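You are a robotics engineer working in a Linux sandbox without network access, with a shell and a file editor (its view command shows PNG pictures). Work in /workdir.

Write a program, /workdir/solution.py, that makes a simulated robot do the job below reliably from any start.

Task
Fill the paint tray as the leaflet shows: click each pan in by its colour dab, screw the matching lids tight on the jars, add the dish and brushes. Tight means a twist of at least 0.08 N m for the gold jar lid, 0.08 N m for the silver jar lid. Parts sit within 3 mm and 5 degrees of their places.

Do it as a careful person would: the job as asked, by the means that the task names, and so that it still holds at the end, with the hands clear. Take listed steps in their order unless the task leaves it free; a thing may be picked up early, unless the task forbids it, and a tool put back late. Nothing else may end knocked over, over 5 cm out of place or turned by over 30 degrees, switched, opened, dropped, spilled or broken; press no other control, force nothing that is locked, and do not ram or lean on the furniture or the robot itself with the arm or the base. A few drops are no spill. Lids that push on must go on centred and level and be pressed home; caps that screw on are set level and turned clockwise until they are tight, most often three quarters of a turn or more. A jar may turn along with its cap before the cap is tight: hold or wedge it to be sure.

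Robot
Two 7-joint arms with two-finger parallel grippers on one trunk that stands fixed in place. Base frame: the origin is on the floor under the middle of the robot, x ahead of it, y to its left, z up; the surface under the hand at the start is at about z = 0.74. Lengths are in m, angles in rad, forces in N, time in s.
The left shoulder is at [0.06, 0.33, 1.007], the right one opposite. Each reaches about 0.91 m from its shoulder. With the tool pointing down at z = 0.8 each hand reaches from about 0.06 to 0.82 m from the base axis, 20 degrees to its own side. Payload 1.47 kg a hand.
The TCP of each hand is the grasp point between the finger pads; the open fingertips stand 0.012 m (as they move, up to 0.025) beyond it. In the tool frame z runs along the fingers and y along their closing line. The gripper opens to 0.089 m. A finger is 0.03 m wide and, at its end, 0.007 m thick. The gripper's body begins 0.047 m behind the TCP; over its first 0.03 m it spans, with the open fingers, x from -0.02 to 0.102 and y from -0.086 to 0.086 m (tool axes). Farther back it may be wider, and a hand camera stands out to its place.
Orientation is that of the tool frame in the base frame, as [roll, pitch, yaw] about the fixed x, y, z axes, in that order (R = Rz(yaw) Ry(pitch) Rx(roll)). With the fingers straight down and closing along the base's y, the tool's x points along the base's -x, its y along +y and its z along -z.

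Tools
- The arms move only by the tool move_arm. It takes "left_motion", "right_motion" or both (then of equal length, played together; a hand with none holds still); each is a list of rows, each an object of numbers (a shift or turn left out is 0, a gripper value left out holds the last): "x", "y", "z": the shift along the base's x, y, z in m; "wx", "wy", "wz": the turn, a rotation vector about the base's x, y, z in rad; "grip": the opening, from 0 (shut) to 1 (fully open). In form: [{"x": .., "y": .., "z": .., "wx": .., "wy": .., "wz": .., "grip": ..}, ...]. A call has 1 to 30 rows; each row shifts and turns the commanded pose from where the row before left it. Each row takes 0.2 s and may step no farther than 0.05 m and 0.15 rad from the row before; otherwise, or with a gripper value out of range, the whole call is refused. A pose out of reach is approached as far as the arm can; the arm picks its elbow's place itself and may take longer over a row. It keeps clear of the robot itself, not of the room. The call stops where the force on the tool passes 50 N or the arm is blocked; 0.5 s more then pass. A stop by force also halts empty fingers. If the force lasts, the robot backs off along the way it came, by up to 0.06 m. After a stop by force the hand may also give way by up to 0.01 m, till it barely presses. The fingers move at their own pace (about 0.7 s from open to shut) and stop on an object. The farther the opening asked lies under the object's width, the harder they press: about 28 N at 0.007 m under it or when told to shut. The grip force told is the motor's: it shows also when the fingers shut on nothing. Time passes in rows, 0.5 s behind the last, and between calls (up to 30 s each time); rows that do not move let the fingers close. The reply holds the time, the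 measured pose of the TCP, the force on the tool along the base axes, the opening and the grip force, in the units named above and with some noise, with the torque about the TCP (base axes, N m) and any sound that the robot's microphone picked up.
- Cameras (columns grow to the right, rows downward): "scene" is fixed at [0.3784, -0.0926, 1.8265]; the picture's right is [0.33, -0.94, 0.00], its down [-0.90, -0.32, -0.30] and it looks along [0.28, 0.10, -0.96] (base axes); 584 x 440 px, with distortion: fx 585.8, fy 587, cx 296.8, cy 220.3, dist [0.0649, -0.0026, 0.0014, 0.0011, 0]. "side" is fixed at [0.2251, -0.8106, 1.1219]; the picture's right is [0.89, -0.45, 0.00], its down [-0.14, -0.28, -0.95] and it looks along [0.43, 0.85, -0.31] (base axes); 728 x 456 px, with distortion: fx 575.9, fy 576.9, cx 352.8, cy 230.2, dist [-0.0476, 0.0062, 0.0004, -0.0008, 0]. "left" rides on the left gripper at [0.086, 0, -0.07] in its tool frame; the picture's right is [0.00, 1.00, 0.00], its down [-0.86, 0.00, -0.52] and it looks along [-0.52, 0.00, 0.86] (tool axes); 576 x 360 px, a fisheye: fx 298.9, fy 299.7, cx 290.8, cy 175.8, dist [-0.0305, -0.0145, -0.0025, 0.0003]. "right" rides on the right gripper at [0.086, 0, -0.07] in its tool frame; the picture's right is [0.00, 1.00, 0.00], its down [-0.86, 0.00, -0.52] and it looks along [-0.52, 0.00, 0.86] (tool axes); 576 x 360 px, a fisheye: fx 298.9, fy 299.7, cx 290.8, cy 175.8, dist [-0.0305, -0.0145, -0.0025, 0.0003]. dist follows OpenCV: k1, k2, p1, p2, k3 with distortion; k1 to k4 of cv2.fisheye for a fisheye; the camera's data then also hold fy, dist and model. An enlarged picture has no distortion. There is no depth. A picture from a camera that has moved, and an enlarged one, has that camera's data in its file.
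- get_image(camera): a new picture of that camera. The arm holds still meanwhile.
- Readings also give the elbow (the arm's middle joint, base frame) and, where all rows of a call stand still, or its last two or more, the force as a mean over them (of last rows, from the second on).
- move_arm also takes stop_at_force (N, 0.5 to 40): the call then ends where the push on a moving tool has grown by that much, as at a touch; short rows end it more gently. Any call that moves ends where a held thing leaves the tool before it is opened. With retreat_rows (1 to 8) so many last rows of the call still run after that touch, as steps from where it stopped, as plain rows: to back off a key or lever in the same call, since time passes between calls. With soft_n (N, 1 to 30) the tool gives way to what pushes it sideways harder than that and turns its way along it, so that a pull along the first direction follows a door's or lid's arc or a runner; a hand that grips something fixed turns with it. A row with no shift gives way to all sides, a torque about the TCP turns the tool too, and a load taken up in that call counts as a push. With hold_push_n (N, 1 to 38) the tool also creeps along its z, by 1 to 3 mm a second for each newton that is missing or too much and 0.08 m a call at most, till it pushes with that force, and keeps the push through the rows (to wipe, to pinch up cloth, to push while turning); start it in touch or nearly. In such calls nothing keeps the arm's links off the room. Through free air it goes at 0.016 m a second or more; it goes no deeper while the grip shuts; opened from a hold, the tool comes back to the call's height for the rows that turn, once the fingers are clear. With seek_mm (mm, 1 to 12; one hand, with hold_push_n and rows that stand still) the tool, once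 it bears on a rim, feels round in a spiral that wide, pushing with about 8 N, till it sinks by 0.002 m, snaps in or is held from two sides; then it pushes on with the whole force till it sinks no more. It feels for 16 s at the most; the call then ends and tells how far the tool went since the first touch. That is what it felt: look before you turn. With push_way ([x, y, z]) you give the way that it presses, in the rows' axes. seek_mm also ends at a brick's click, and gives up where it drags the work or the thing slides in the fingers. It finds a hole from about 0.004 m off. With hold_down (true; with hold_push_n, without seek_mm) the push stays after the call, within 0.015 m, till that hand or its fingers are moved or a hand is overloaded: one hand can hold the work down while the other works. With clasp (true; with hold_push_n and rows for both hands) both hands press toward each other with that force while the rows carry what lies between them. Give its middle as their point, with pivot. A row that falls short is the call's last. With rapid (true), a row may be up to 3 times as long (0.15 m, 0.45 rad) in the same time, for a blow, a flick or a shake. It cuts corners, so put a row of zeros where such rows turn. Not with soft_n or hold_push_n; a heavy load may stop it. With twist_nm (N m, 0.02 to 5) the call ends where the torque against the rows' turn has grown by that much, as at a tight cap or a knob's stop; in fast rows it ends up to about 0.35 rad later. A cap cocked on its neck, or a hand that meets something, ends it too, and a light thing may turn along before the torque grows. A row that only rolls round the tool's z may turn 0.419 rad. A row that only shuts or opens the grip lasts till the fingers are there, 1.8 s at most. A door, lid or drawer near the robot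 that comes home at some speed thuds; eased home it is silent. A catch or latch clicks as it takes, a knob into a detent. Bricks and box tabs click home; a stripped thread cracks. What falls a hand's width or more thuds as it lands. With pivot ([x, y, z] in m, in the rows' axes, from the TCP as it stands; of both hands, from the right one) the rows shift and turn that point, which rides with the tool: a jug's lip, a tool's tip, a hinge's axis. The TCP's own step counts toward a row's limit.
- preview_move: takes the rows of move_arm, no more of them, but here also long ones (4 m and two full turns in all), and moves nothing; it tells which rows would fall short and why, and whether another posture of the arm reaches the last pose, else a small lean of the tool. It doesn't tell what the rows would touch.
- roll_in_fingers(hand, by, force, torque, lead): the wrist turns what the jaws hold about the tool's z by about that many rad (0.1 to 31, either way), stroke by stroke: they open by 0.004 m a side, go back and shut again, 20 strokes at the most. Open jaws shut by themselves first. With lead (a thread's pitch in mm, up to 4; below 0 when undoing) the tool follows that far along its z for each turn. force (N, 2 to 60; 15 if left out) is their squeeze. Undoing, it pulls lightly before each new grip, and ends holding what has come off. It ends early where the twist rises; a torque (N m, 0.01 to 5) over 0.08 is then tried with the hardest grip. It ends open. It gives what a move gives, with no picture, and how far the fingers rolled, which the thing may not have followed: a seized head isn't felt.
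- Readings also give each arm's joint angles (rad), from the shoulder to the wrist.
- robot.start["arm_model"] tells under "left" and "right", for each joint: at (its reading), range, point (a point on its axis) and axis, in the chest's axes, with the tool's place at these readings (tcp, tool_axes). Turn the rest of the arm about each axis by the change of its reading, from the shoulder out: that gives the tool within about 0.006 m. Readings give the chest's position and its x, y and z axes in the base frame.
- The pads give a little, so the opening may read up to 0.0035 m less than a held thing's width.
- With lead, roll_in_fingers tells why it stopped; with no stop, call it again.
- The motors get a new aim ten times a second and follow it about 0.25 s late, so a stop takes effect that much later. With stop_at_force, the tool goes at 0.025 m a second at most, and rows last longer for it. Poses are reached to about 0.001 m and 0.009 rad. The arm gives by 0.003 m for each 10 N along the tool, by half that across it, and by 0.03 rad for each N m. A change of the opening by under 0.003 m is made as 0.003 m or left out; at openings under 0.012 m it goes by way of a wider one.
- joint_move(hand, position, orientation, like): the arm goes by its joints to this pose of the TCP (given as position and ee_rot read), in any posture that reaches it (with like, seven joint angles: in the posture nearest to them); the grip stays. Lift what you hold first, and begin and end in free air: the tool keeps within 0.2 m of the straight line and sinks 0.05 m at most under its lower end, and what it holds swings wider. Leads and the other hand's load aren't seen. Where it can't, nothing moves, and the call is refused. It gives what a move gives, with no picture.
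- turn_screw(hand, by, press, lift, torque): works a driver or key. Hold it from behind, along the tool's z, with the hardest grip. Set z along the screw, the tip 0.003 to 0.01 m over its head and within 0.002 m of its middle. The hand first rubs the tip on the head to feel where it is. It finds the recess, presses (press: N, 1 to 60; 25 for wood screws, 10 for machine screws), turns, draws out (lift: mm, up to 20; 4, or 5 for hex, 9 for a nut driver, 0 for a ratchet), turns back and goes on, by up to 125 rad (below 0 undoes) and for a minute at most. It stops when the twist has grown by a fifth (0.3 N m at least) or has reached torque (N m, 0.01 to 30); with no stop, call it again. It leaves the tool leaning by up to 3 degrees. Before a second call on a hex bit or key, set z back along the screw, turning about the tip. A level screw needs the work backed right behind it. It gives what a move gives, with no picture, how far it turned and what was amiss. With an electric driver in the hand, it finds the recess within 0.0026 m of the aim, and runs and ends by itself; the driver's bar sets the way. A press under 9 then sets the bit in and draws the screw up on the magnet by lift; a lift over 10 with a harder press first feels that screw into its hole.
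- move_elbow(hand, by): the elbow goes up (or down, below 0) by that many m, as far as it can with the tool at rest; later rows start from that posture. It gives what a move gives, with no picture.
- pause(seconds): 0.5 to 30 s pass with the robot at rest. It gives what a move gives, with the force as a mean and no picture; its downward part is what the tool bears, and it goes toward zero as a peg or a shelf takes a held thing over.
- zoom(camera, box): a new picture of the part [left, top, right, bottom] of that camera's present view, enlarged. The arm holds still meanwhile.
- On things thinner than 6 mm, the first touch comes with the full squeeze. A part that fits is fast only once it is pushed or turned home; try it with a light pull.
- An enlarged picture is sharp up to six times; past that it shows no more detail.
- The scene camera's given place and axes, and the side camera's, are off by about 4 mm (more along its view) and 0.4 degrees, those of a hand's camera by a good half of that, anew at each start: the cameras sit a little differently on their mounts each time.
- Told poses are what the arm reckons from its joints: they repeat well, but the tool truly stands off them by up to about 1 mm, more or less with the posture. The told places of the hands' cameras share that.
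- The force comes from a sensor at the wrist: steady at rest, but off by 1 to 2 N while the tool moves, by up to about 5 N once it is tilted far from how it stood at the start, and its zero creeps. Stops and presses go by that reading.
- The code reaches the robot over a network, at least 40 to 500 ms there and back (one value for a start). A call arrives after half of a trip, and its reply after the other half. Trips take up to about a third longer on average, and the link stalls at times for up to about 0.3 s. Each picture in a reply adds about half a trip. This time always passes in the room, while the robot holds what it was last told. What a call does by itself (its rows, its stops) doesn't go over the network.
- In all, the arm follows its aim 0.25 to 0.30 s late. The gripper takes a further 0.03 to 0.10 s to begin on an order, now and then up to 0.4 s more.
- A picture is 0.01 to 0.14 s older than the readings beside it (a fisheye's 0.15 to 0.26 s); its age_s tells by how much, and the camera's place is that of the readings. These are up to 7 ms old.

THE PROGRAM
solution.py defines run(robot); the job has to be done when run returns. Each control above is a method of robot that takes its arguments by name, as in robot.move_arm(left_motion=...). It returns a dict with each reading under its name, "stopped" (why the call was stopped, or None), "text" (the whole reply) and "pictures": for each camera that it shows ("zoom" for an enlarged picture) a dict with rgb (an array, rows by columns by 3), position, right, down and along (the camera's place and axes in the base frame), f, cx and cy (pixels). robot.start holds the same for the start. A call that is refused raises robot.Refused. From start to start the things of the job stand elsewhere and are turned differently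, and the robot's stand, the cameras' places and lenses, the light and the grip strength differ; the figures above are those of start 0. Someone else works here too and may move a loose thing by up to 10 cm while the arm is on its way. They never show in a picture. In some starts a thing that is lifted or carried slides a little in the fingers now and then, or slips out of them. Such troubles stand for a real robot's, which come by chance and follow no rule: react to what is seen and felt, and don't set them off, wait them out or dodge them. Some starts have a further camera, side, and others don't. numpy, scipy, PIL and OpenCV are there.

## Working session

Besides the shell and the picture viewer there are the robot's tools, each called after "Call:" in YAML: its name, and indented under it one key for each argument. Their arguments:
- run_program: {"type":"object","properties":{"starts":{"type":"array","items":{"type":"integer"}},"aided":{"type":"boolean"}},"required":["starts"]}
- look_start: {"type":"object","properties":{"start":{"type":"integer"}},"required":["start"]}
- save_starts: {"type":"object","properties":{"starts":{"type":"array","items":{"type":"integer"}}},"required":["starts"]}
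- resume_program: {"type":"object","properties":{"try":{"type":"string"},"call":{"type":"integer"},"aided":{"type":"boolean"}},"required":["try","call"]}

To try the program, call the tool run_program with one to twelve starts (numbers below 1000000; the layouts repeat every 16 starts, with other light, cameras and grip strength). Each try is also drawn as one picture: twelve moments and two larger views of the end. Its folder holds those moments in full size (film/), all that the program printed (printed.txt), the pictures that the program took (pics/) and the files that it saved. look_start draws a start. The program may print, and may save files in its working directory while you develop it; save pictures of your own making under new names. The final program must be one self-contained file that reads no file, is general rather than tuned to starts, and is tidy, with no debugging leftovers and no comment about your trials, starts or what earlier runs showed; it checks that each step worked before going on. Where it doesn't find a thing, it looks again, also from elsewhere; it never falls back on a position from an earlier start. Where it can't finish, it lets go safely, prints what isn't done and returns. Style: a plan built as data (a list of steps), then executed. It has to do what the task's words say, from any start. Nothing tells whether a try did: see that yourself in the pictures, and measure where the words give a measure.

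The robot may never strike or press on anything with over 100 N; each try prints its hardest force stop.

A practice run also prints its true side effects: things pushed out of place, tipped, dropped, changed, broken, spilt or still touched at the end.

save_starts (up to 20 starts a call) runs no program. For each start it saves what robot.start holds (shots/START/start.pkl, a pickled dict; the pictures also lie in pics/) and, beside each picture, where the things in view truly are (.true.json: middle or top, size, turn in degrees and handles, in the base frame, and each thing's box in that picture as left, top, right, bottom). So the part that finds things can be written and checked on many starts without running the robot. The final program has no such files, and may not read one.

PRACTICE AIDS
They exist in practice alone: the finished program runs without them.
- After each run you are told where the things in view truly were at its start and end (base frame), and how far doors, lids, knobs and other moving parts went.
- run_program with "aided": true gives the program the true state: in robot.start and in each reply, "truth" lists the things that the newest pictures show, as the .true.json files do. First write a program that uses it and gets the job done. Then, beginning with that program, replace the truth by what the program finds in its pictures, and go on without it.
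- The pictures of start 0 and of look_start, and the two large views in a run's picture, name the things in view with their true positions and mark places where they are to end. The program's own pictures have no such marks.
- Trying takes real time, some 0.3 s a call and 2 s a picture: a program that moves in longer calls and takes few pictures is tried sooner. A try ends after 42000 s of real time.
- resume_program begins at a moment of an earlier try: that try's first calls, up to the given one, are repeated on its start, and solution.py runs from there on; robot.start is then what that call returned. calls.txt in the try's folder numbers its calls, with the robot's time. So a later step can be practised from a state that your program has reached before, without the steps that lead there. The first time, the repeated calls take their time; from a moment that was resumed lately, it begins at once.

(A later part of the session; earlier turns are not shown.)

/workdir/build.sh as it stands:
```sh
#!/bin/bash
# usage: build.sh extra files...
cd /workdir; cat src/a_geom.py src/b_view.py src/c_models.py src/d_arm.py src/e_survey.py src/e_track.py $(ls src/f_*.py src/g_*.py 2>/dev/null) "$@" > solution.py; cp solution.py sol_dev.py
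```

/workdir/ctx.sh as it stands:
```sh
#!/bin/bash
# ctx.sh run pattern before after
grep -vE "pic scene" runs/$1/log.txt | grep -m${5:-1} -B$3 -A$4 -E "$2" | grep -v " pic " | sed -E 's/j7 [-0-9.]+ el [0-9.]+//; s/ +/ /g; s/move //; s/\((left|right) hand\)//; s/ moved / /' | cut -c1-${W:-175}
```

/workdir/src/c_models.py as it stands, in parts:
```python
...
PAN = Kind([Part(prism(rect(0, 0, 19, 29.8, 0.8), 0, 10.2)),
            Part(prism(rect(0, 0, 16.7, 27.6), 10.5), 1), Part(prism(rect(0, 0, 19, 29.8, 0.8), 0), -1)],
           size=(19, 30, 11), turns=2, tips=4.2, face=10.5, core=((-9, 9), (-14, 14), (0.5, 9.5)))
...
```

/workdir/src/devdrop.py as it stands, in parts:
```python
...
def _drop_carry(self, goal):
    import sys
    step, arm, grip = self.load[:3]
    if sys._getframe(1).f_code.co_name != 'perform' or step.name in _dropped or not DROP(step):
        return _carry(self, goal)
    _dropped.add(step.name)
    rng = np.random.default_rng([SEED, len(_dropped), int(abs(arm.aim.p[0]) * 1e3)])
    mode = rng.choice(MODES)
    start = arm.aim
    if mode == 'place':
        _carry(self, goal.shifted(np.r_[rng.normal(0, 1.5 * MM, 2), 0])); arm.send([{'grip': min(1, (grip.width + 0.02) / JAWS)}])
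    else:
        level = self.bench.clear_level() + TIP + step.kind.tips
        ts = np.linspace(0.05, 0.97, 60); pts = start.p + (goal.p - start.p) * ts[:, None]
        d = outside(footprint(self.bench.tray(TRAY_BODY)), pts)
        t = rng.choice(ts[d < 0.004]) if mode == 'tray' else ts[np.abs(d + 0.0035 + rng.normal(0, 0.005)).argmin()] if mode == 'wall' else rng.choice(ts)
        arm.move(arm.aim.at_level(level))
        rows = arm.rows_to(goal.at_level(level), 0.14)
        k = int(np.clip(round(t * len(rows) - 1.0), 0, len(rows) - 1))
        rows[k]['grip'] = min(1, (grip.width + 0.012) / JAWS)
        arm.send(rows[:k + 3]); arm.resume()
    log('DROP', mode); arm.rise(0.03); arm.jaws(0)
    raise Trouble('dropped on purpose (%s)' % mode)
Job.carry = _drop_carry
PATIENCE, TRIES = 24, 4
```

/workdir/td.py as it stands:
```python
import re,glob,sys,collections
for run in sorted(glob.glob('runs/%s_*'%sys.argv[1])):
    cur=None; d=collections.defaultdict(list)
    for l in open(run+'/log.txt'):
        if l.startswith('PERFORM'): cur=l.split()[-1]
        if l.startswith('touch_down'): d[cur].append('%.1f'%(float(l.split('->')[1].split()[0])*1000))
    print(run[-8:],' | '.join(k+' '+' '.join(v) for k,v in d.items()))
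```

Call:
run_program:
  starts: [55,56,57,58,59,60,61,62,63,64,65,66]

```text
start 55: the program ran to its end; ended at 1079 s after 578 calls; force stops 0; side effects: none; picture: runs/036_start55/film.png
truly, at the start (base frame, m): paint tray middle [0.503, 0.047, 0.755], turned 17.0 degrees; gold wax jar middle [0.419, -0.236, 0.757], turned 29.0 degrees; silver wax jar middle [0.495, -0.204, 0.757], turned -110.0 degrees; mixing dish middle [0.635, -0.38, 0.748], turned 113.0 degrees; blue paintbrush middle [0.689, -0.24, 0.756], turned -90.0 degrees; blue paintbrush middle [0.731, -0.24, 0.756], turned -90.0 degrees; white paint pan middle [0.62, 0.539, 0.746], turned -144.0 degrees; yellow paint pan middle [0.388, 0.353, 0.746], turned -20.0 degrees; orange paint pan middle [0.695, 0.316, 0.746], turned -26.0 degrees; red paint pan middle [0.624, 0.239, 0.746], turned -90.0 degrees; pink paint pan middle [0.766, 0.473, 0.746], turned 144.0 degrees; purple paint pan middle [0.534, 0.305, 0.746], turned -5.0 degrees; blue paint pan middle [0.627, 0.353, 0.746], turned 101.0 degrees; teal paint pan middle [0.432, 0.269, 0.746], turned -161.0 degrees; green paint pan middle [0.67, 0.248, 0.746], turned -164.0 degrees; brown paint pan middle [0.517, 0.444, 0.746], turned 45.0 degrees
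truly, at the end (base frame, m): paint tray middle [0.507, 0.049, 0.755], turned 17.0 degrees; gold wax jar middle [0.546, 0.111, 0.773], turned 17.0 degrees; silver wax jar middle [0.605, 0.129, 0.773], turned -72.0 degrees; mixing dish middle [0.612, 0.04, 0.764], turned 17.0 degrees; blue paintbrush middle [0.474, -0.013, 0.768], turned 17.0 degrees; blue paintbrush middle [0.482, -0.042, 0.768], turned 17.0 degrees; white paint pan middle [0.376, 0.06, 0.762], turned -163.0 degrees; yellow paint pan middle [0.401, 0.067, 0.762], turned 17.0 degrees; orange paint pan middle [0.426, 0.075, 0.762], turned -163.0 degrees; red paint pan middle [0.451, 0.082, 0.762], turned 17.0 degrees; pink paint pan middle [0.475, 0.09, 0.762], turned -163.0 degrees; purple paint pan middle [0.5, 0.097, 0.762], turned 17.0 degrees; blue paint pan middle [0.392, 0.008, 0.762], turned -163.0 degrees; teal paint pan middle [0.416, 0.015, 0.762], turned -163.0 degrees; green paint pan middle [0.441, 0.023, 0.762], turned -163.0 degrees; brown paint pan middle [0.466, 0.03, 0.762], turned 17.0 degrees
orange pan: the orange pan has slid in the fingers
gold jar: the gold jar has slid in the fingers
dish: the dish has slid in the fingers
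second brush: the second brush has slid in the fingers
The tray is filled.

start 56: the program ran to its end; ended at 848 s after 480 calls; force stops 0; side effects: none; picture: runs/036_start56/film.png
truly, at the start (base frame, m): paint tray middle [0.602, -0.034, 0.755], turned -85.0 degrees; gold wax jar middle [0.501, -0.381, 0.757], turned 178.0 degrees; silver wax jar middle [0.331, -0.098, 0.757], turned -56.0 degrees; mixing dish middle [0.59, -0.464, 0.748], turned -41.0 degrees; blue paintbrush middle [0.689, -0.34, 0.756], turned -90.0 degrees; blue paintbrush middle [0.731, -0.34, 0.756], turned -90.0 degrees; white paint pan middle [0.56, 0.388, 0.746], turned -97.0 degrees; yellow paint pan middle [0.652, 0.326, 0.746], turned -101.0 degrees; orange paint pan middle [0.821, 0.091, 0.746], turned -85.0 degrees; red paint pan middle [0.706, 0.201, 0.746], turned -92.0 degrees; pink paint pan middle [0.737, 0.35, 0.746], turned 65.0 degrees; purple paint pan middle [0.441, 0.04, 0.746], turned -118.0 degrees; blue paint pan middle [0.62, 0.178, 0.746], turned -68.0 degrees; teal paint pan middle [0.476, 0.19, 0.746], turned -106.0 degrees; green paint pan middle [0.762, 0.091, 0.746], turned -174.0 degrees; brown paint pan middle [0.538, 0.232, 0.746], turned -16.0 degrees
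truly, at the end (base frame, m): paint tray middle [0.601, -0.035, 0.755], turned -86.0 degrees; gold wax jar middle [0.653, -0.086, 0.773], turned -176.0 degrees; silver wax jar middle [0.658, -0.149, 0.773], turned -87.0 degrees; mixing dish middle [0.569, -0.135, 0.764], turned 94.0 degrees; blue paintbrush middle [0.548, 0.01, 0.768], turned -85.0 degrees; blue paintbrush middle [0.518, 0.009, 0.768], turned -85.0 degrees; white paint pan middle [0.64, 0.09, 0.762], turned 95.0 degrees; yellow paint pan middle [0.642, 0.064, 0.762], turned 95.0 degrees; orange paint pan middle [0.644, 0.038, 0.762], turned -85.0 degrees; red paint pan middle [0.646, 0.013, 0.762], turned -85.0 degrees; pink paint pan middle [0.648, -0.013, 0.762], turned -85.0 degrees; purple paint pan middle [0.65, -0.039, 0.762], turned -86.0 degrees; blue paint pan middle [0.586, 0.086, 0.762], turned -86.0 degrees; teal paint pan middle [0.588, 0.06, 0.762], turned -86.0 degrees; green paint pan middle [0.59, 0.034, 0.762], turned 95.0 degrees; brown paint pan middle [0.592, 0.008, 0.762], turned -85.0 degrees
silver jar: the silver jar is not where it was
The tray is filled.

start 57: the program ran to its end; ended at 873 s after 504 calls; force stops 0; side effects: none; picture: runs/036_start57/film.png
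truly, at the start (base frame, m): paint tray middle [0.587, -0.148, 0.755], turned -90.0 degrees; gold wax jar middle [0.407, -0.404, 0.757], turned -120.0 degrees; silver wax jar middle [0.499, -0.377, 0.757], turned 144.0 degrees; mixing dish middle [0.592, -0.608, 0.748], turned -87.0 degrees; blue paintbrush middle [0.689, -0.44, 0.756], turned -90.0 degrees; blue paintbrush middle [0.731, -0.44, 0.756], turned -90.0 degrees; white paint pan middle [0.507, 0.293, 0.746], turned -13.0 degrees; yellow paint pan middle [0.647, 0.237, 0.746], turned -56.0 degrees; orange paint pan middle [0.695, 0.132, 0.746], turned -62.0 degrees; red paint pan middle [0.739, -0.003, 0.746], turned 124.0 degrees; pink paint pan middle [0.605, 0.348, 0.746], turned 102.0 degrees; purple paint pan middle [0.438, 0.096, 0.746], turned 126.0 degrees; blue paint pan middle [0.594, 0.234, 0.746], turned -91.0 degrees; teal paint pan middle [0.519, 0.1, 0.746], turned 132.0 degrees; green paint pan middle [0.614, 0.072, 0.746], turned 112.0 degrees; brown paint pan middle [0.498, 0.186, 0.746], turned 161.0 degrees
truly, at the end (base frame, m): paint tray middle [0.587, -0.15, 0.755], turned -90.0 degrees; gold wax jar middle [0.635, -0.204, 0.773], turned -90.0 degrees; silver wax jar middle [0.635, -0.268, 0.773], turned -179.0 degrees; mixing dish middle [0.547, -0.247, 0.764], turned 90.0 degrees; blue paintbrush middle [0.537, -0.098, 0.768], turned -90.0 degrees; blue paintbrush middle [0.507, -0.098, 0.768], turned -90.0 degrees; white paint pan middle [0.636, -0.028, 0.762], turned -90.0 degrees; yellow paint pan middle [0.636, -0.054, 0.762], turned -90.0 degrees; orange paint pan middle [0.636, -0.08, 0.762], turned 90.0 degrees; red paint pan middle [0.635, -0.106, 0.762], turned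 -90.0 degrees; pink paint pan middle [0.635, -0.132, 0.762], turned -90.0 degrees; purple paint pan middle [0.635, -0.158, 0.762], turned 90.0 degrees; blue paint pan middle [0.582, -0.028, 0.762], turned -90.0 degrees; teal paint pan middle [0.582, -0.054, 0.762], turned 90.0 degrees; green paint pan middle [0.582, -0.08, 0.762], turned 90.0 degrees; brown paint pan middle [0.581, -0.106, 0.762], turned 90.0 degrees
green pan: the green pan is not where it was
The tray is filled.

start 58: the program ran to its end; ended at 904 s after 481 calls; force stops 0; side effects: none; picture: runs/036_start58/film.png
truly, at the start (base frame, m): paint tray middle [0.627, -0.008, 0.755], turned 8.0 degrees; gold wax jar middle [0.458, -0.331, 0.757], turned -170.0 degrees; silver wax jar middle [0.5, -0.175, 0.757], turned -57.0 degrees; mixing dish middle [0.589, -0.46, 0.748], turned -1.0 degrees; blue paintbrush middle [0.739, -0.29, 0.756], turned -90.0 degrees; blue paintbrush middle [0.781, -0.29, 0.756], turned -90.0 degrees; white paint pan middle [0.61, 0.406, 0.746], turned 50.0 degrees; yellow paint pan middle [0.435, 0.278, 0.746], turned 6.0 degrees; orange paint pan middle [0.734, 0.289, 0.746], turned -14.0 degrees; red paint pan middle [0.714, 0.158, 0.746], turned -148.0 degrees; pink paint pan middle [0.819, 0.378, 0.746], turned 118.0 degrees; purple paint pan middle [0.479, 0.15, 0.746], turned -42.0 degrees; blue paint pan middle [0.696, 0.4, 0.746], turned 143.0 degrees; teal paint pan middle [0.547, 0.252, 0.746], turned 10.0 degrees; green paint pan middle [0.603, 0.16, 0.746], turned 129.0 degrees; brown paint pan middle [0.523, 0.397, 0.746], turned -140.0 degrees
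truly, at the end (base frame, m): paint tray middle [0.593, -0.005, 0.755], turned 9.0 degrees; gold wax jar middle [0.641, 0.05, 0.773], turned -170.0 degrees; silver wax jar middle [0.703, 0.06, 0.773], turned 8.0 degrees; mixing dish middle [0.696, -0.031, 0.764], turned 9.0 degrees; blue paintbrush middle [0.552, -0.063, 0.768], turned 9.0 degrees; blue paintbrush middle [0.557, -0.092, 0.768], turned 9.0 degrees; white paint pan middle [0.466, 0.024, 0.762], turned 9.0 degrees; yellow paint pan middle [0.491, 0.028, 0.762], turned 8.0 degrees; orange paint pan middle [0.517, 0.031, 0.762], turned 8.0 degrees; red paint pan middle [0.543, 0.035, 0.762], turned -172.0 degrees; pink paint pan middle [0.568, 0.039, 0.762], turned -171.0 degrees; purple paint pan middle [0.594, 0.043, 0.762], turned 9.0 degrees; blue paint pan middle [0.474, -0.03, 0.762], turned -172.0 degrees; teal paint pan middle [0.499, -0.026, 0.762], turned 9.0 degrees; green paint pan middle [0.525, -0.022, 0.762], turned -171.0 degrees; brown paint pan middle [0.551, -0.018, 0.762], turned -172.0 degrees
white pan: it slipped out of the left hand
The tray is filled.

start 59: the program ran to its end; ended at 1169 s after 666 calls; force stops 0; side effects: none; picture: runs/036_start59/film.png
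truly, at the start (base frame, m): paint tray middle [0.558, -0.192, 0.755], turned -14.0 degrees; gold wax jar middle [0.552, -0.43, 0.757], turned -98.0 degrees; silver wax jar middle [0.471, -0.405, 0.757], turned -106.0 degrees; mixing dish middle [0.438, -0.501, 0.748], turned 21.0 degrees; blue paintbrush middle [0.689, -0.44, 0.756], turned -90.0 degrees; blue paintbrush middle [0.731, -0.44, 0.756], turned -90.0 degrees; white paint pan middle [0.725, 0.167, 0.746], turned -127.0 degrees; yellow paint pan middle [0.47, 0.144, 0.746], turned 161.0 degrees; orange paint pan middle [0.841, 0.079, 0.746], turned 37.0 degrees; red paint pan middle [0.661, 0.09, 0.746], turned 169.0 degrees; pink paint pan middle [0.748, 0.286, 0.746], turned -90.0 degrees; purple paint pan middle [0.525, 0.024, 0.746], turned -2.0 degrees; blue paint pan middle [0.499, 0.201, 0.746], turned -57.0 degrees; teal paint pan middle [0.427, 0.066, 0.746], turned -110.0 degrees; green paint pan middle [0.705, 0.044, 0.746], turned -95.0 degrees; brown paint pan middle [0.566, 0.187, 0.746], turned -101.0 degrees
truly, at the end (base frame, m): paint tray middle [0.558, -0.192, 0.755], turned -14.0 degrees; gold wax jar middle [0.623, -0.159, 0.773], turned -103.0 degrees; silver wax jar middle [0.684, -0.173, 0.773], turned -105.0 degrees; mixing dish middle [0.643, -0.255, 0.764], turned -14.0 degrees; blue paintbrush middle [0.498, -0.229, 0.768], turned -14.0 degrees; blue paintbrush middle [0.491, -0.258, 0.768], turned -14.0 degrees; white paint pan middle [0.451, -0.117, 0.762], turned -14.0 degrees; yellow paint pan middle [0.476, -0.123, 0.762], turned 166.0 degrees; orange paint pan middle [0.502, -0.129, 0.762], turned 166.0 degrees; red paint pan middle [0.527, -0.135, 0.762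], turned 166.0 degrees; pink paint pan middle [0.552, -0.141, 0.762], turned -14.0 degrees; purple paint pan middle [0.577, -0.148, 0.762], turned -14.0 degrees; blue paint pan middle [0.438, -0.169, 0.762], turned -14.0 degrees; teal paint pan middle [0.464, -0.175, 0.762], turned 166.0 degrees; green paint pan middle [0.489, -0.182, 0.762], turned 166.0 degrees; brown paint pan middle [0.514, -0.188, 0.762], turned -14.0 degrees
white pan: the white pan has slid in the fingers
white pan: the white pan has slid in the fingers
red pan: the red pan has slid in the fingers
red pan: the red pan has slid in the fingers
pink pan: the pink pan has slid in the fingers
green pan: the green pan has slid in the fingers
second brush: it slipped out of the right hand
The tray is filled.

start 60: the program ran to its end; ended at 1158 s after 563 calls; force stops 0; side effects: none; picture: runs/036_start60/film.png
truly, at the start (base frame, m): paint tray middle [0.579, 0.019, 0.755], turned -164.0 degrees; gold wax jar middle [0.57, -0.192, 0.757], turned 5.0 degrees; silver wax jar middle [0.422, -0.199, 0.757], turned 115.0 degrees; mixing dish middle [0.364, -0.388, 0.748], turned -55.0 degrees; blue paintbrush middle [0.689, -0.29, 0.756], turned -90.0 degrees; blue paintbrush middle [0.731, -0.29, 0.756], turned -90.0 degrees; white paint pan middle [0.687, 0.492, 0.746], turned -96.0 degrees; yellow paint pan middle [0.466, 0.251, 0.746], turned -101.0 degrees; orange paint pan middle [0.877, 0.253, 0.746], turned 96.0 degrees; red paint pan middle [0.657, 0.208, 0.746], turned 109.0 degrees; pink paint pan middle [0.789, 0.388, 0.746], turned -173.0 degrees; purple paint pan middle [0.604, 0.219, 0.746], turned 91.0 degrees; blue paint pan middle [0.574, 0.337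, 0.746], turned -73.0 degrees; teal paint pan middle [0.552, 0.193, 0.746], turned 101.0 degrees; green paint pan middle [0.763, 0.281, 0.746], turned -67.0 degrees; brown paint pan middle [0.488, 0.42, 0.746], turned 125.0 degrees
truly, at the end (base frame, m): paint tray middle [0.56, 0.04, 0.755], turned -165.0 degrees; gold wax jar middle [0.52, -0.021, 0.773], turned 105.0 degrees; silver wax jar middle [0.459, -0.038, 0.773], turned 104.0 degrees; mixing dish middle [0.455, 0.054, 0.764], turned -165.0 degrees; blue paintbrush middle [0.595, 0.101, 0.768], turned -165.0 degrees; blue paintbrush middle [0.586, 0.13, 0.768], turned -165.0 degrees; white paint pan middle [0.69, 0.026, 0.762], turned 16.0 degrees; yellow paint pan middle [0.665, 0.019, 0.762], turned 15.0 degrees; orange paint pan middle [0.64, 0.012, 0.762], turned 15.0 degrees; red paint pan middle [0.615, 0.006, 0.762], turned -164.0 degrees; pink paint pan middle [0.59, -0.001, 0.762], turned -165.0 degrees; purple paint pan middle [0.565, -0.008, 0.762], turned -165.0 degrees; blue paint pan middle [0.676, 0.078, 0.762], turned 15.0 degrees; teal paint pan middle [0.651, 0.071, 0.762], turned -164.0 degrees; green paint pan middle [0.626, 0.064, 0.762], turned 15.0 degrees; brown paint pan middle [0.601, 0.058, 0.762], turned -165.0 degrees
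white pan: the white pan has slid in the fingers
gold jar: it slipped out of the right hand
dish: the dish has slid in the fingers
The tray is filled.

start 61: the program ran to its end; ended at 1164 s after 660 calls; force stops 0; side effects: none; picture: runs/036_start61/film.png
truly, at the start (base frame, m): paint tray middle [0.584, -0.197, 0.755], turned -177.0 degrees; gold wax jar middle [0.394, -0.483, 0.757], turned 123.0 degrees; silver wax jar middle [0.516, -0.377, 0.757], turned 136.0 degrees; mixing dish middle [0.561, -0.567, 0.748], turned 19.0 degrees; blue paintbrush middle [0.689, -0.44, 0.756], turned -90.0 degrees; blue paintbrush middle [0.731, -0.44, 0.756], turned -90.0 degrees; white paint pan middle [0.453, 0.26, 0.746], turned 108.0 degrees; yellow paint pan middle [0.635, 0.093, 0.746], turned -65.0 degrees; orange paint pan middle [0.778, 0.062, 0.746], turned -64.0 degrees; red paint pan middle [0.666, 0.018, 0.746], turned -153.0 degrees; pink paint pan middle [0.533, 0.208, 0.746], turned -142.0 degrees; purple paint pan middle [0.467, -0.04, 0.746], turned -67.0 degrees; blue paint pan middle [0.659, 0.143, 0.746], turned -116.0 degrees; teal paint pan middle [0.462, 0.046, 0.746], turned 138.0 degrees; green paint pan middle [0.717, 0.046, 0.746], turned 96.0 degrees; brown paint pan middle [0.527, 0.308, 0.746], turned -144.0 degrees
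truly, at the end (base frame, m): paint tray middle [0.585, -0.197, 0.755], turned -177.0 degrees; gold wax jar middle [0.532, -0.248, 0.773], turned -179.0 degrees; silver wax jar middle [0.469, -0.251, 0.773], turned -177.0 degrees; mixing dish middle [0.486, -0.161, 0.764], turned 3.0 degrees; blue paintbrush middle [0.633, -0.145, 0.768], turned -177.0 degrees; blue paintbrush middle [0.63, -0.114, 0.768], turned -177.0 degrees; white paint pan middle [0.709, -0.239, 0.762], turned -177.0 degrees; yellow paint pan middle [0.683, -0.24, 0.762], turned 3.0 degrees; orange paint pan middle [0.657, -0.242, 0.762], turned 3.0 degrees; red paint pan middle [0.631, -0.243, 0.762], turned -177.0 degrees; pink paint pan middle [0.605, -0.244, 0.762], turned -177.0 degrees; purple paint pan middle [0.579, -0.246, 0.762], turned -177.0 degrees; blue paint pan middle [0.706, -0.185, 0.762], turned -177.0 degrees; teal paint pan middle [0.68, -0.186, 0.762], turned -177.0 degrees; green paint pan middle [0.654, -0.188, 0.762], turned -177.0 degrees; brown paint pan middle [0.628, -0.189, 0.762], turned -177.0 degrees
white pan: the white pan does not sit right
red pan: the red pan has slid in the fingers
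pink pan: the pink pan has slid in the fingers
dish: it slipped out of the right hand
The tray is filled.

start 62: the program ran to its end; ended at 958 s after 519 calls; force stops 0; side effects: none; picture: runs/036_start62/film.png
truly, at the start (base frame, m): paint tray middle [0.599, -0.148, 0.755], turned 3.0 degrees; gold wax jar middle [0.414, -0.413, 0.757], turned -162.0 degrees; silver wax jar middle [0.561, -0.308, 0.757], turned 134.0 degrees; mixing dish middle [0.601, -0.639, 0.748], turned 162.0 degrees; blue paintbrush middle [0.689, -0.44, 0.756], turned -90.0 degrees; blue paintbrush middle [0.731, -0.44, 0.756], turned -90.0 degrees; white paint pan middle [0.632, 0.357, 0.746], turned 135.0 degrees; yellow paint pan middle [0.66, 0.139, 0.746], turned -102.0 degrees; orange paint pan middle [0.722, 0.146, 0.746], turned -35.0 degrees; red paint pan middle [0.652, -0.001, 0.746], turned 0.0 degrees; pink paint pan middle [0.864, 0.159, 0.746], turned -113.0 degrees; purple paint pan middle [0.474, 0.057, 0.746], turned -87.0 degrees; blue paint pan middle [0.517, 0.18, 0.746], turned -166.0 degrees; teal paint pan middle [0.413, 0.086, 0.746], turned -91.0 degrees; green paint pan middle [0.711, 0.073, 0.746], turned 179.0 degrees; brown paint pan middle [0.418, 0.231, 0.746], turned -75.0 degrees
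truly, at the end (base frame, m): paint tray middle [0.599, -0.147, 0.755], turned 3.0 degrees; gold wax jar middle [0.652, -0.097, 0.773], turned -178.0 degrees; silver wax jar middle [0.715, -0.094, 0.773], turned 93.0 degrees; mixing dish middle [0.7, -0.182, 0.764], turned -177.0 degrees; blue paintbrush middle [0.552, -0.199, 0.768], turned 3.0 degrees; blue paintbrush middle [0.553, -0.229, 0.768], turned 2.0 degrees; white paint pan middle [0.475, -0.105, 0.762], turned -177.0 degrees; yellow paint pan middle [0.501, -0.104, 0.762], turned -177.0 degrees; orange paint pan middle [0.527, -0.103, 0.762], turned 3.0 degrees; red paint pan middle [0.553, -0.101, 0.762], turned 3.0 degrees; pink paint pan middle [0.579, -0.1, 0.762], turned 3.0 degrees; purple paint pan middle [0.605, -0.099, 0.762], turned -178.0 degrees; blue paint pan middle [0.478, -0.159, 0.762], turned 3.0 degrees; teal paint pan middle [0.504, -0.158, 0.762], turned -178.0 degrees; green paint pan middle [0.53, -0.157, 0.762], turned 3.0 degrees; brown paint pan middle [0.556, -0.155, 0.762], turned -177.0 degrees
yellow pan: the yellow pan is not where it was
blue pan: the blue pan has slid in the fingers
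The tray is filled.

start 63: the program ran to its end; ended at 1073 s after 516 calls; force stops 0; side effects: none; picture: runs/036_start63/film.png
truly, at the start (base frame, m): paint tray middle [0.59, -0.009, 0.755], turned -7.0 degrees; gold wax jar middle [0.52, -0.326, 0.757], turned 143.0 degrees; silver wax jar middle [0.519, -0.257, 0.757], turned -26.0 degrees; mixing dish middle [0.404, -0.459, 0.748], turned 178.0 degrees; blue paintbrush middle [0.689, -0.34, 0.756], turned -90.0 degrees; blue paintbrush middle [0.731, -0.34, 0.756], turned -90.0 degrees; white paint pan middle [0.494, 0.412, 0.746], turned 10.0 degrees; yellow paint pan middle [0.56, 0.261, 0.746], turned -62.0 degrees; orange paint pan middle [0.721, 0.229, 0.746], turned -178.0 degrees; red paint pan middle [0.665, 0.218, 0.746], turned -127.0 degrees; pink paint pan middle [0.736, 0.437, 0.746], turned -29.0 degrees; purple paint pan middle [0.354, 0.031, 0.746], turned -18.0 degrees; blue paint pan middle [0.624, 0.272, 0.746], turned -58.0 degrees; teal paint pan middle [0.421, 0.23, 0.746], turned 151.0 degrees; green paint pan middle [0.763, 0.136, 0.746], turned -85.0 degrees; brown paint pan middle [0.434, 0.279, 0.746], turned 100.0 degrees
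truly, at the end (base frame, m): paint tray middle [0.57, -0.002, 0.755], turned -7.0 degrees; gold wax jar middle [0.631, 0.038, 0.773], turned 173.0 degrees; silver wax jar middle [0.694, 0.03, 0.773], turned 84.0 degrees; mixing dish middle [0.662, -0.054, 0.764], turned 173.0 degrees; blue paintbrush middle [0.515, -0.045, 0.768], turned -7.0 degrees; blue paintbrush middle [0.51, -0.075, 0.768], turned -7.0 degrees; white paint pan middle [0.456, 0.061, 0.762], turned -8.0 degrees; yellow paint pan middle [0.481, 0.057, 0.762], turned -7.0 degrees; orange paint pan middle [0.507, 0.054, 0.762], turned 173.0 degrees; red paint pan middle [0.533, 0.051, 0.762], turned 173.0 degrees; pink paint pan middle [0.559, 0.047, 0.762], turned -7.0 degrees; purple paint pan middle [0.584, 0.044, 0.762], turned -7.0 degrees; blue paint pan middle [0.449, 0.007, 0.762], turned -7.0 degrees; teal paint pan middle [0.474, 0.004, 0.762], turned 173.0 degrees; green paint pan middle [0.5, 0.001, 0.762], turned -7.0 degrees; brown paint pan middle [0.526, -0.003, 0.762], turned 173.0 degrees
white pan: the white pan is not where it was
The tray is filled.

start 64: the program ran to its end; ended at 1091 s after 506 calls; force stops 0; side effects: none; picture: runs/036_start64/film.png
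truly, at the start (base frame, m): paint tray middle [0.594, 0.064, 0.755], turned -14.0 degrees; gold wax jar middle [0.613, -0.283, 0.757], turned -38.0 degrees; silver wax jar middle [0.561, -0.186, 0.757], turned -102.0 degrees; mixing dish middle [0.619, -0.393, 0.748], turned -113.0 degrees; blue paintbrush middle [0.739, -0.24, 0.756], turned -90.0 degrees; blue paintbrush middle [0.781, -0.24, 0.756], turned -90.0 degrees; white paint pan middle [0.681, 0.463, 0.746], turned 61.0 degrees; yellow paint pan middle [0.606, 0.416, 0.746], turned 44.0 degrees; orange paint pan middle [0.652, 0.339, 0.746], turned 5.0 degrees; red paint pan middle [0.645, 0.233, 0.746], turned 12.0 degrees; pink paint pan middle [0.841, 0.321, 0.746], turned 113.0 degrees; purple paint pan middle [0.487, 0.299, 0.746], turned -77.0 degrees; blue paint pan middle [0.699, 0.293, 0.746], turned 175.0 degrees; teal paint pan middle [0.576, 0.324, 0.746], turned 56.0 degrees; green paint pan middle [0.724, 0.231, 0.746], turned 59.0 degrees; brown paint pan middle [0.545, 0.384, 0.746], turned -144.0 degrees
truly, at the end (base frame, m): paint tray middle [0.595, 0.064, 0.755], turned -14.0 degrees; gold wax jar middle [0.659, 0.097, 0.773], turned 75.0 degrees; silver wax jar middle [0.721, 0.082, 0.773], turned -14.0 degrees; mixing dish middle [0.679, 0.001, 0.764], turned 166.0 degrees; blue paintbrush middle [0.535, 0.028, 0.768], turned -14.0 degrees; blue paintbrush middle [0.527, -0.002, 0.768], turned -14.0 degrees; white paint pan middle [0.488, 0.14, 0.762], turned -14.0 degrees; yellow paint pan middle [0.513, 0.134, 0.762], turned -14.0 degrees; orange paint pan middle [0.538, 0.128, 0.762], turned -14.0 degrees; red paint pan middle [0.563, 0.121, 0.762], turned -14.0 degrees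; pink paint pan middle [0.589, 0.115, 0.762], turned 166.0 degrees; purple paint pan middle [0.614, 0.109, 0.762], turned -13.0 degrees; blue paint pan middle [0.475, 0.088, 0.762], turned 166.0 degrees; teal paint pan middle [0.5, 0.081, 0.762], turned -15.0 degrees; green paint pan middle [0.525, 0.075, 0.762], turned -14.0 degrees; brown paint pan middle [0.55, 0.069, 0.762], turned 166.0 degrees
The tray is filled.

start 65: the program ran to its end; ended at 993 s after 546 calls; force stops 0; side effects: none; picture: runs/036_start65/film.png
truly, at the start (base frame, m): paint tray middle [0.576, -0.092, 0.755], turned -89.0 degrees; gold wax jar middle [0.407, -0.388, 0.757], turned 20.0 degrees; silver wax jar middle [0.486, -0.301, 0.757], turned 140.0 degrees; mixing dish middle [0.449, -0.521, 0.748], turned -171.0 degrees; blue paintbrush middle [0.689, -0.39, 0.756], turned -90.0 degrees; blue paintbrush middle [0.731, -0.39, 0.756], turned -90.0 degrees; white paint pan middle [0.735, 0.365, 0.746], turned -77.0 degrees; yellow paint pan middle [0.408, 0.173, 0.746], turned -88.0 degrees; orange paint pan middle [0.741, 0.082, 0.746], turned -92.0 degrees; red paint pan middle [0.613, 0.119, 0.746], turned -120.0 degrees; pink paint pan middle [0.683, 0.191, 0.746], turned 127.0 degrees; purple paint pan middle [0.531, 0.131, 0.746], turned 99.0 degrees; blue paint pan middle [0.754, 0.239, 0.746], turned 34.0 degrees; teal paint pan middle [0.548, 0.201, 0.746], turned 25.0 degrees; green paint pan middle [0.734, 0.022, 0.746], turned 5.0 degrees; brown paint pan middle [0.618, 0.425, 0.746], turned -49.0 degrees
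truly, at the end (base frame, m): paint tray middle [0.577, -0.092, 0.755], turned -90.0 degrees; gold wax jar middle [0.626, -0.147, 0.773], turned 1.0 degrees; silver wax jar middle [0.626, -0.211, 0.773], turned 180.0 degrees; mixing dish middle [0.537, -0.19, 0.764], turned 90.0 degrees; blue paintbrush middle [0.498, -0.043, 0.768], turned -89.0 degrees; blue paintbrush middle [0.528, -0.042, 0.768], turned -90.0 degrees; white paint pan middle [0.625, 0.03, 0.762], turned -90.0 degrees; yellow paint pan middle [0.625, 0.004, 0.762], turned -90.0 degrees; orange paint pan middle [0.625, -0.022, 0.762], turned -90.0 degrees; red paint pan middle [0.625, -0.048, 0.762], turned 90.0 degrees; pink paint pan middle [0.625, -0.074, 0.762], turned -90.0 degrees; purple paint pan middle [0.625, -0.1, 0.762], turned 90.0 degrees; blue paint pan middle [0.571, 0.03, 0.762], turned 90.0 degrees; teal paint pan middle [0.571, 0.004, 0.762], turned -90.0 degrees; green paint pan middle [0.571, -0.022, 0.762], turned -90.0 degrees; brown paint pan middle [0.571, -0.048, 0.762], turned -90.0 degrees
pink pan: the pink pan has slid in the fingers
grey pan: the grey pan is not where it was
dish: the dish has slid in the fingers
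The tray is filled.

start 66: the program ran to its end; ended at 1130 s after 540 calls; force stops 0; side effects: none; picture: runs/036_start66/film.png
truly, at the start (base frame, m): paint tray middle [0.676, -0.099, 0.755], turned -88.0 degrees; gold wax jar middle [0.467, -0.419, 0.757], turned -94.0 degrees; silver wax jar middle [0.445, -0.175, 0.757], turned -98.0 degrees; mixing dish middle [0.55, -0.546, 0.748], turned -36.0 degrees; blue paintbrush middle [0.739, -0.39, 0.756], turned -90.0 degrees; blue paintbrush middle [0.781, -0.39, 0.756], turned -90.0 degrees; white paint pan middle [0.753, 0.349, 0.746], turned -58.0 degrees; yellow paint pan middle [0.405, 0.206, 0.746], turned -44.0 degrees; orange paint pan middle [0.745, 0.168, 0.746], turned -118.0 degrees; red paint pan middle [0.692, 0.112, 0.746], turned -157.0 degrees; pink paint pan middle [0.637, 0.341, 0.746], turned 167.0 degrees; purple paint pan middle [0.475, 0.004, 0.746], turned 48.0 degrees; blue paint pan middle [0.537, 0.244, 0.746], turned -125.0 degrees; teal paint pan middle [0.498, 0.109, 0.746], turned -168.0 degrees; green paint pan middle [0.814, 0.069, 0.746], turned 32.0 degrees; brown paint pan middle [0.682, 0.301, 0.746], turned -154.0 degrees
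truly, at the end (base frame, m): paint tray middle [0.636, -0.11, 0.755], turned -89.0 degrees; gold wax jar middle [0.685, -0.164, 0.773], turned -89.0 degrees; silver wax jar middle [0.687, -0.227, 0.773], turned -89.0 degrees; mixing dish middle [0.597, -0.208, 0.764], turned 91.0 degrees; blue paintbrush middle [0.584, -0.062, 0.768], turned -89.0 degrees; blue paintbrush middle [0.554, -0.062, 0.768], turned -89.0 degrees; white paint pan middle [0.681, 0.013, 0.762], turned -89.0 degrees; yellow paint pan middle [0.682, -0.013, 0.762], turned -89.0 degrees; orange paint pan middle [0.682, -0.039, 0.762], turned -89.0 degrees; red paint pan middle [0.683, -0.065, 0.762], turned -89.0 degrees; pink paint pan middle [0.684, -0.091, 0.762], turned -89.0 degrees; purple paint pan middle [0.684, -0.117, 0.762], turned 91.0 degrees; blue paint pan middle [0.627, 0.012, 0.762], turned 91.0 degrees; teal paint pan middle [0.628, -0.014, 0.762], turned 91.0 degrees; green paint pan middle [0.628, -0.04, 0.762], turned 91.0 degrees; brown paint pan middle [0.629, -0.066, 0.762], turned 91.0 degrees
The tray is filled.
```

```bash
cd /workdir && ./ctx.sh 036_start61 "does not sit right" 26 40 | grep -vE "^ c[0-9]+ [0-9.]+ [lr] n=(1|3) " | head -70; python td.py 036; grep -c . runs/036_start61/printed.txt; grep -il "truly" runs/036_start61/* 2>/dev/null
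```

```text
fit_in_hand -> (<-0.3 0.0 29.3|180.0 180.0> 0.5140) 
 c56 119.6 r n=14 [0.7085, -0.2385, 0.8105] [0.05 0.002] F [-0.3, 0.2, -0.3] w 0.03 27.7 
 fit find_tray_near <584.2 -196.5 755.6|-177.0 0.0> 0.80
 fit find_tray_near <584.7 -196.5 756.0|-177.0 0.0> 0.78
fit_in_hand -> (<-0.4 0.0 29.3|180.0 180.0> 0.5351) 
 c58 121.1 r n=2 [0.7084, -0.2382, 0.8105] [0.05 0.004] F [-0.6, 0.4, -0.2] w 0.03 27.4 
 c59 122.5 r n=4 stop_=4 [0.7093, -0.2379, 0.7952] [0.05 0.002] F [-0.3, -0.1, 0.2] w 0.03 27.8 
 c61 125.1 r n=7 stop_=5 [0.7092, -0.2377, 0.7866] [0.05 0.002] F [0.0, 0.1, 0.5] w 0.03 28.6 stop 6 : FORCE
touch_down <709.2 -238.1 785.3|3.0 180.0> -> 0.0013
 c64 128.3 r n=2 [0.7091, -0.2382, 0.8173] [0.05 0.002] F [-0.2, -0.1, 0.2] w 0.0 22.7 
 c65 130.1 r n=6 stop_=4 [0.7092, -0.2379, 0.7974] [0.05 0.002] F [-0.5, -0.2, 0.1] w 0.0 22.1 
 c66 131.5 r n=6 stop_=3 [0.7092, -0.2378, 0.7931] [0.05 0.002] F [-0.2, 0.0, 0.9] w 0.0 22.1 stop 4 : FORCE
 c67 132.9 r n=4 [0.7087, -0.2377, 0.7929] [0.051 0.009] F [-0.1, 0.2, 10.1] w 0.0 21.7 
 c68 134.3 r n=4 [0.7083, -0.2381, 0.7919] [0.051 0.021] F [2.4, 0.2, 20.1] w 0.0 22.5 heard: snap
 c70 136.5 r n=2 [0.7094, -0.2373, 0.8174] [0.05 0.003] F [-0.3, 0.0, -0.3] w 0.0 22.3 
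 fit find_tray_near <584.6 -196.6 755.8|-176.9 0.0> 0.70
 fit find_tray_near <584.8 -196.6 756.0|-176.9 0.0> 0.69
 fit sits_right <709.4 -238.0 756.0|-176.6 0.0> <-0.3 0.0 0.0|0.4 0.0> 0.38
sits_right -> False 
PRINT white pan: the white pan does not sit right
RECOVER
PERFORM white pan
SURVEY
 c76 146.1 r n=17 [0.2197, -0.5195, 1.0749] [0.503 0.001] F [-0.4, 0.2, -0.1] w 0.0528 0.0 
 fit find_tray <588.9 -189.1 756.0|-176.9 0.0> 0.94
 c87 157.1 r n=15 [0.5407, -0.2008, 0.9048] [0.264 0.002] F [-0.4, -0.7, -0.2] w 0.0888 0.1 
 fit find_tray_near <584.9 -197.0 756.5|-176.9 0.0> 0.94
 fit find_tray_near <584.8 -197.1 756.0|-176.9 0.0> 0.93
clues [[712.0, -236.0]] hint [ 709. -238. 763.]
 c89 161.9 r n=16 [0.711, -0.2378, 0.8545] [-1.757 0.004] F [-0.5, 0.1, -0.1] w 0.0888 0.1 
 c91 165.8 r n=16 [0.7107, -0.2378, 0.8545] [0.14 0.002] F [-0.4, 0.0, 0.2] w 0.0888 0.0 
 c93 169.8 r n=16 [0.7113, -0.2378, 0.8554] [2.044 0.003] F [-0.4, 0.0, 0.0] w 0.0888 0.0 
inspect white pan -> (<709.0 -237.7 757.1|3.8 0.9> 1.7703) [23s]
PERFORM yellow pan
RELAY yellow pan
free_spot yellow pan -> <630.0 -40.0 740.0|147.0 0.0> 
TAKE yellow pan left grip<0.0 0.0 29.0|180.0 180.0> w30 c0.0 rest
 c95 188.5 r n=21 [0.2207, -0.5185, 1.0744] [0.499 0.005] F [-0.4, 0.1, -0.1] w 0.0888 0.0 
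 c96 192.9 l n=19 [0.6359, 0.0922, 0.8072] [-1.127 0.003] F [-0.3, 0.0, 0.3] w 0.042 0.0 
 fit locate <635.0 92.2 740.0|115.7 0.0> 0.88
 c98 194.1 l n=2 [0.634, 0.0912, 0.8073] [-1.127 0.003] F [0.0, -0.1, 0.3] w 0.042 0.1 
 c99 196.7 l n=10 stop_=4 [0.6347, 0.0918, 0.7697] [-1.127 0.005] F [0.0, -0.2, 0.1] w 0.042 0.0 
fit_in_hand -> (<-1.4 0.0 29.7|180.0 180.0> 0.7500) 
SET_DOWN <630.0 -40.0 740.0|147.0 0.0>
 c102 200.3 l n=9 [0.6292, -0.0404, 0.8119] [-0.579 0.001] F [-0.2, -0.3, 0.0] w 0.03 28.6 
 c103 202.5 l n=8 stop_=4 [0.6301, -0.0403, 0.7814] [-0.579 0.003] F [-0.1, -0.3, -0.1] w 0.03 27.5 
 c104 204.9 l n=10 stop_=3 [0.6303, -0.0407, 0.7698] [-0.579 0.003] F [-0.1, -0.1, 0.8] w 0.03 28.0 stop 9 : FORCE
TAKE yellow pan right grip<3.0 -0.0 29.0|180.0 180.0> w30 c0.0 rest
_start55 pan 1.4 1.3 1.0 1.2 1.2 1.2 1.4 0.7 1.5 1.3 1.2 1.0 | jar 0.0 -0.2 | lid 4.4 4.5 | dish -0.1 | brush 0.1 0.3
_start56 pan 0.9 1.4 1.4 1.5 1.4 1.6 1.3 1.2 1.1 1.4 1.1 1.5 | jar 0.2 0.4 | lid 5.0 4.6 | dish -0.2 | brush 0.5 0.5
_start57 pan 1.3 1.2 1.3 1.0 1.5 1.4 1.3 1.2 1.3 1.1 1.3 1.1 | jar 0.3 8.6 0.1 | lid 4.4 4.5 | dish 0.2 | brush 0.5 0.1
_start58 pan 1.4 1.3 1.1 1.2 1.2 1.4 1.2 1.4 1.2 1.4 1.2 1.4 | jar -0.0 -0.1 | lid 4.7 4.6 | dish -0.1 | brush 0.6 0.4
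_start59 pan 1.0 1.5 1.2 3.7 1.4 1.5 1.4 1.2 1.6 1.3 1.3 2.0 1.8 | jar -0.6 -0.4 | lid 4.7 4.3 | dish -0.6 | brush 1.6 4.7
_start60 pan 1.4 1.2 1.2 1.4 1.3 1.3 1.5 1.2 1.5 1.3 1.2 1.5 | jar 0.1 0.0 | lid 8.3 4.5 | dish 0.0 | brush 0.8 0.9
_start61 pan 1.3 1.3 1.2 1.1 3.7 1.3 1.1 1.1 1.6 1.6 1.4 1.3 1.3 | jar -0.1 0.1 | lid 4.5 4.5 | dish 0.0 | brush 0.5 0.6
_start62 pan 1.2 1.5 1.3 1.4 1.2 1.5 0.9 1.2 1.2 1.6 1.4 1.4 | jar -0.2 0.1 | lid 4.3 4.6 | dish 1.4 | brush 0.9 1.6
_start63 pan 1.4 1.2 1.2 1.3 1.3 1.4 1.1 1.2 1.4 1.3 1.1 1.1 | jar 0.3 -0.0 | lid 4.7 5.0 | dish 0.2 | brush 0.7 0.3
_start64 pan 1.3 1.0 1.4 1.3 1.2 1.4 1.2 1.4 1.2 1.5 1.3 1.2 | jar -0.0 0.0 | lid 4.7 4.6 | dish 0.1 | brush 0.4 0.6
_start65 pan 1.2 1.2 1.3 1.2 1.1 1.3 1.7 1.2 1.4 1.1 1.2 1.3 | jar 0.3 -0.1 | lid 4.8 4.6 | dish 0.1 | brush 0.8 0.5
_start66 pan 1.2 1.3 1.2 1.2 1.3 1.3 1.3 1.2 1.1 1.4 1.4 1.5 | jar -0.0 -0.0 | lid 4.6 4.6 | dish -0.0 | brush 0.4 0.7
5
runs/036_start61/solution.py
```

```bash
cd /workdir && sed -i "s/co_name != 'perform'/co_name != 'place'/; s/^PATIENCE, TRIES = 24, 4/PATIENCE, TRIES = 36, 6/" src/devdrop.py && cat > cfg.py <<'E'

SEED = 5
MODES = ['tray', 'tray', 'wall', 'place', 'any']
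DROP = lambda step: step.kind is not PAN or step.name.split()[0] in ('white', 'purple', 'brown', 'black')
E
./build.sh src/devlog.py cfg.py src/devdrop.py
```

```text
(no output)
```

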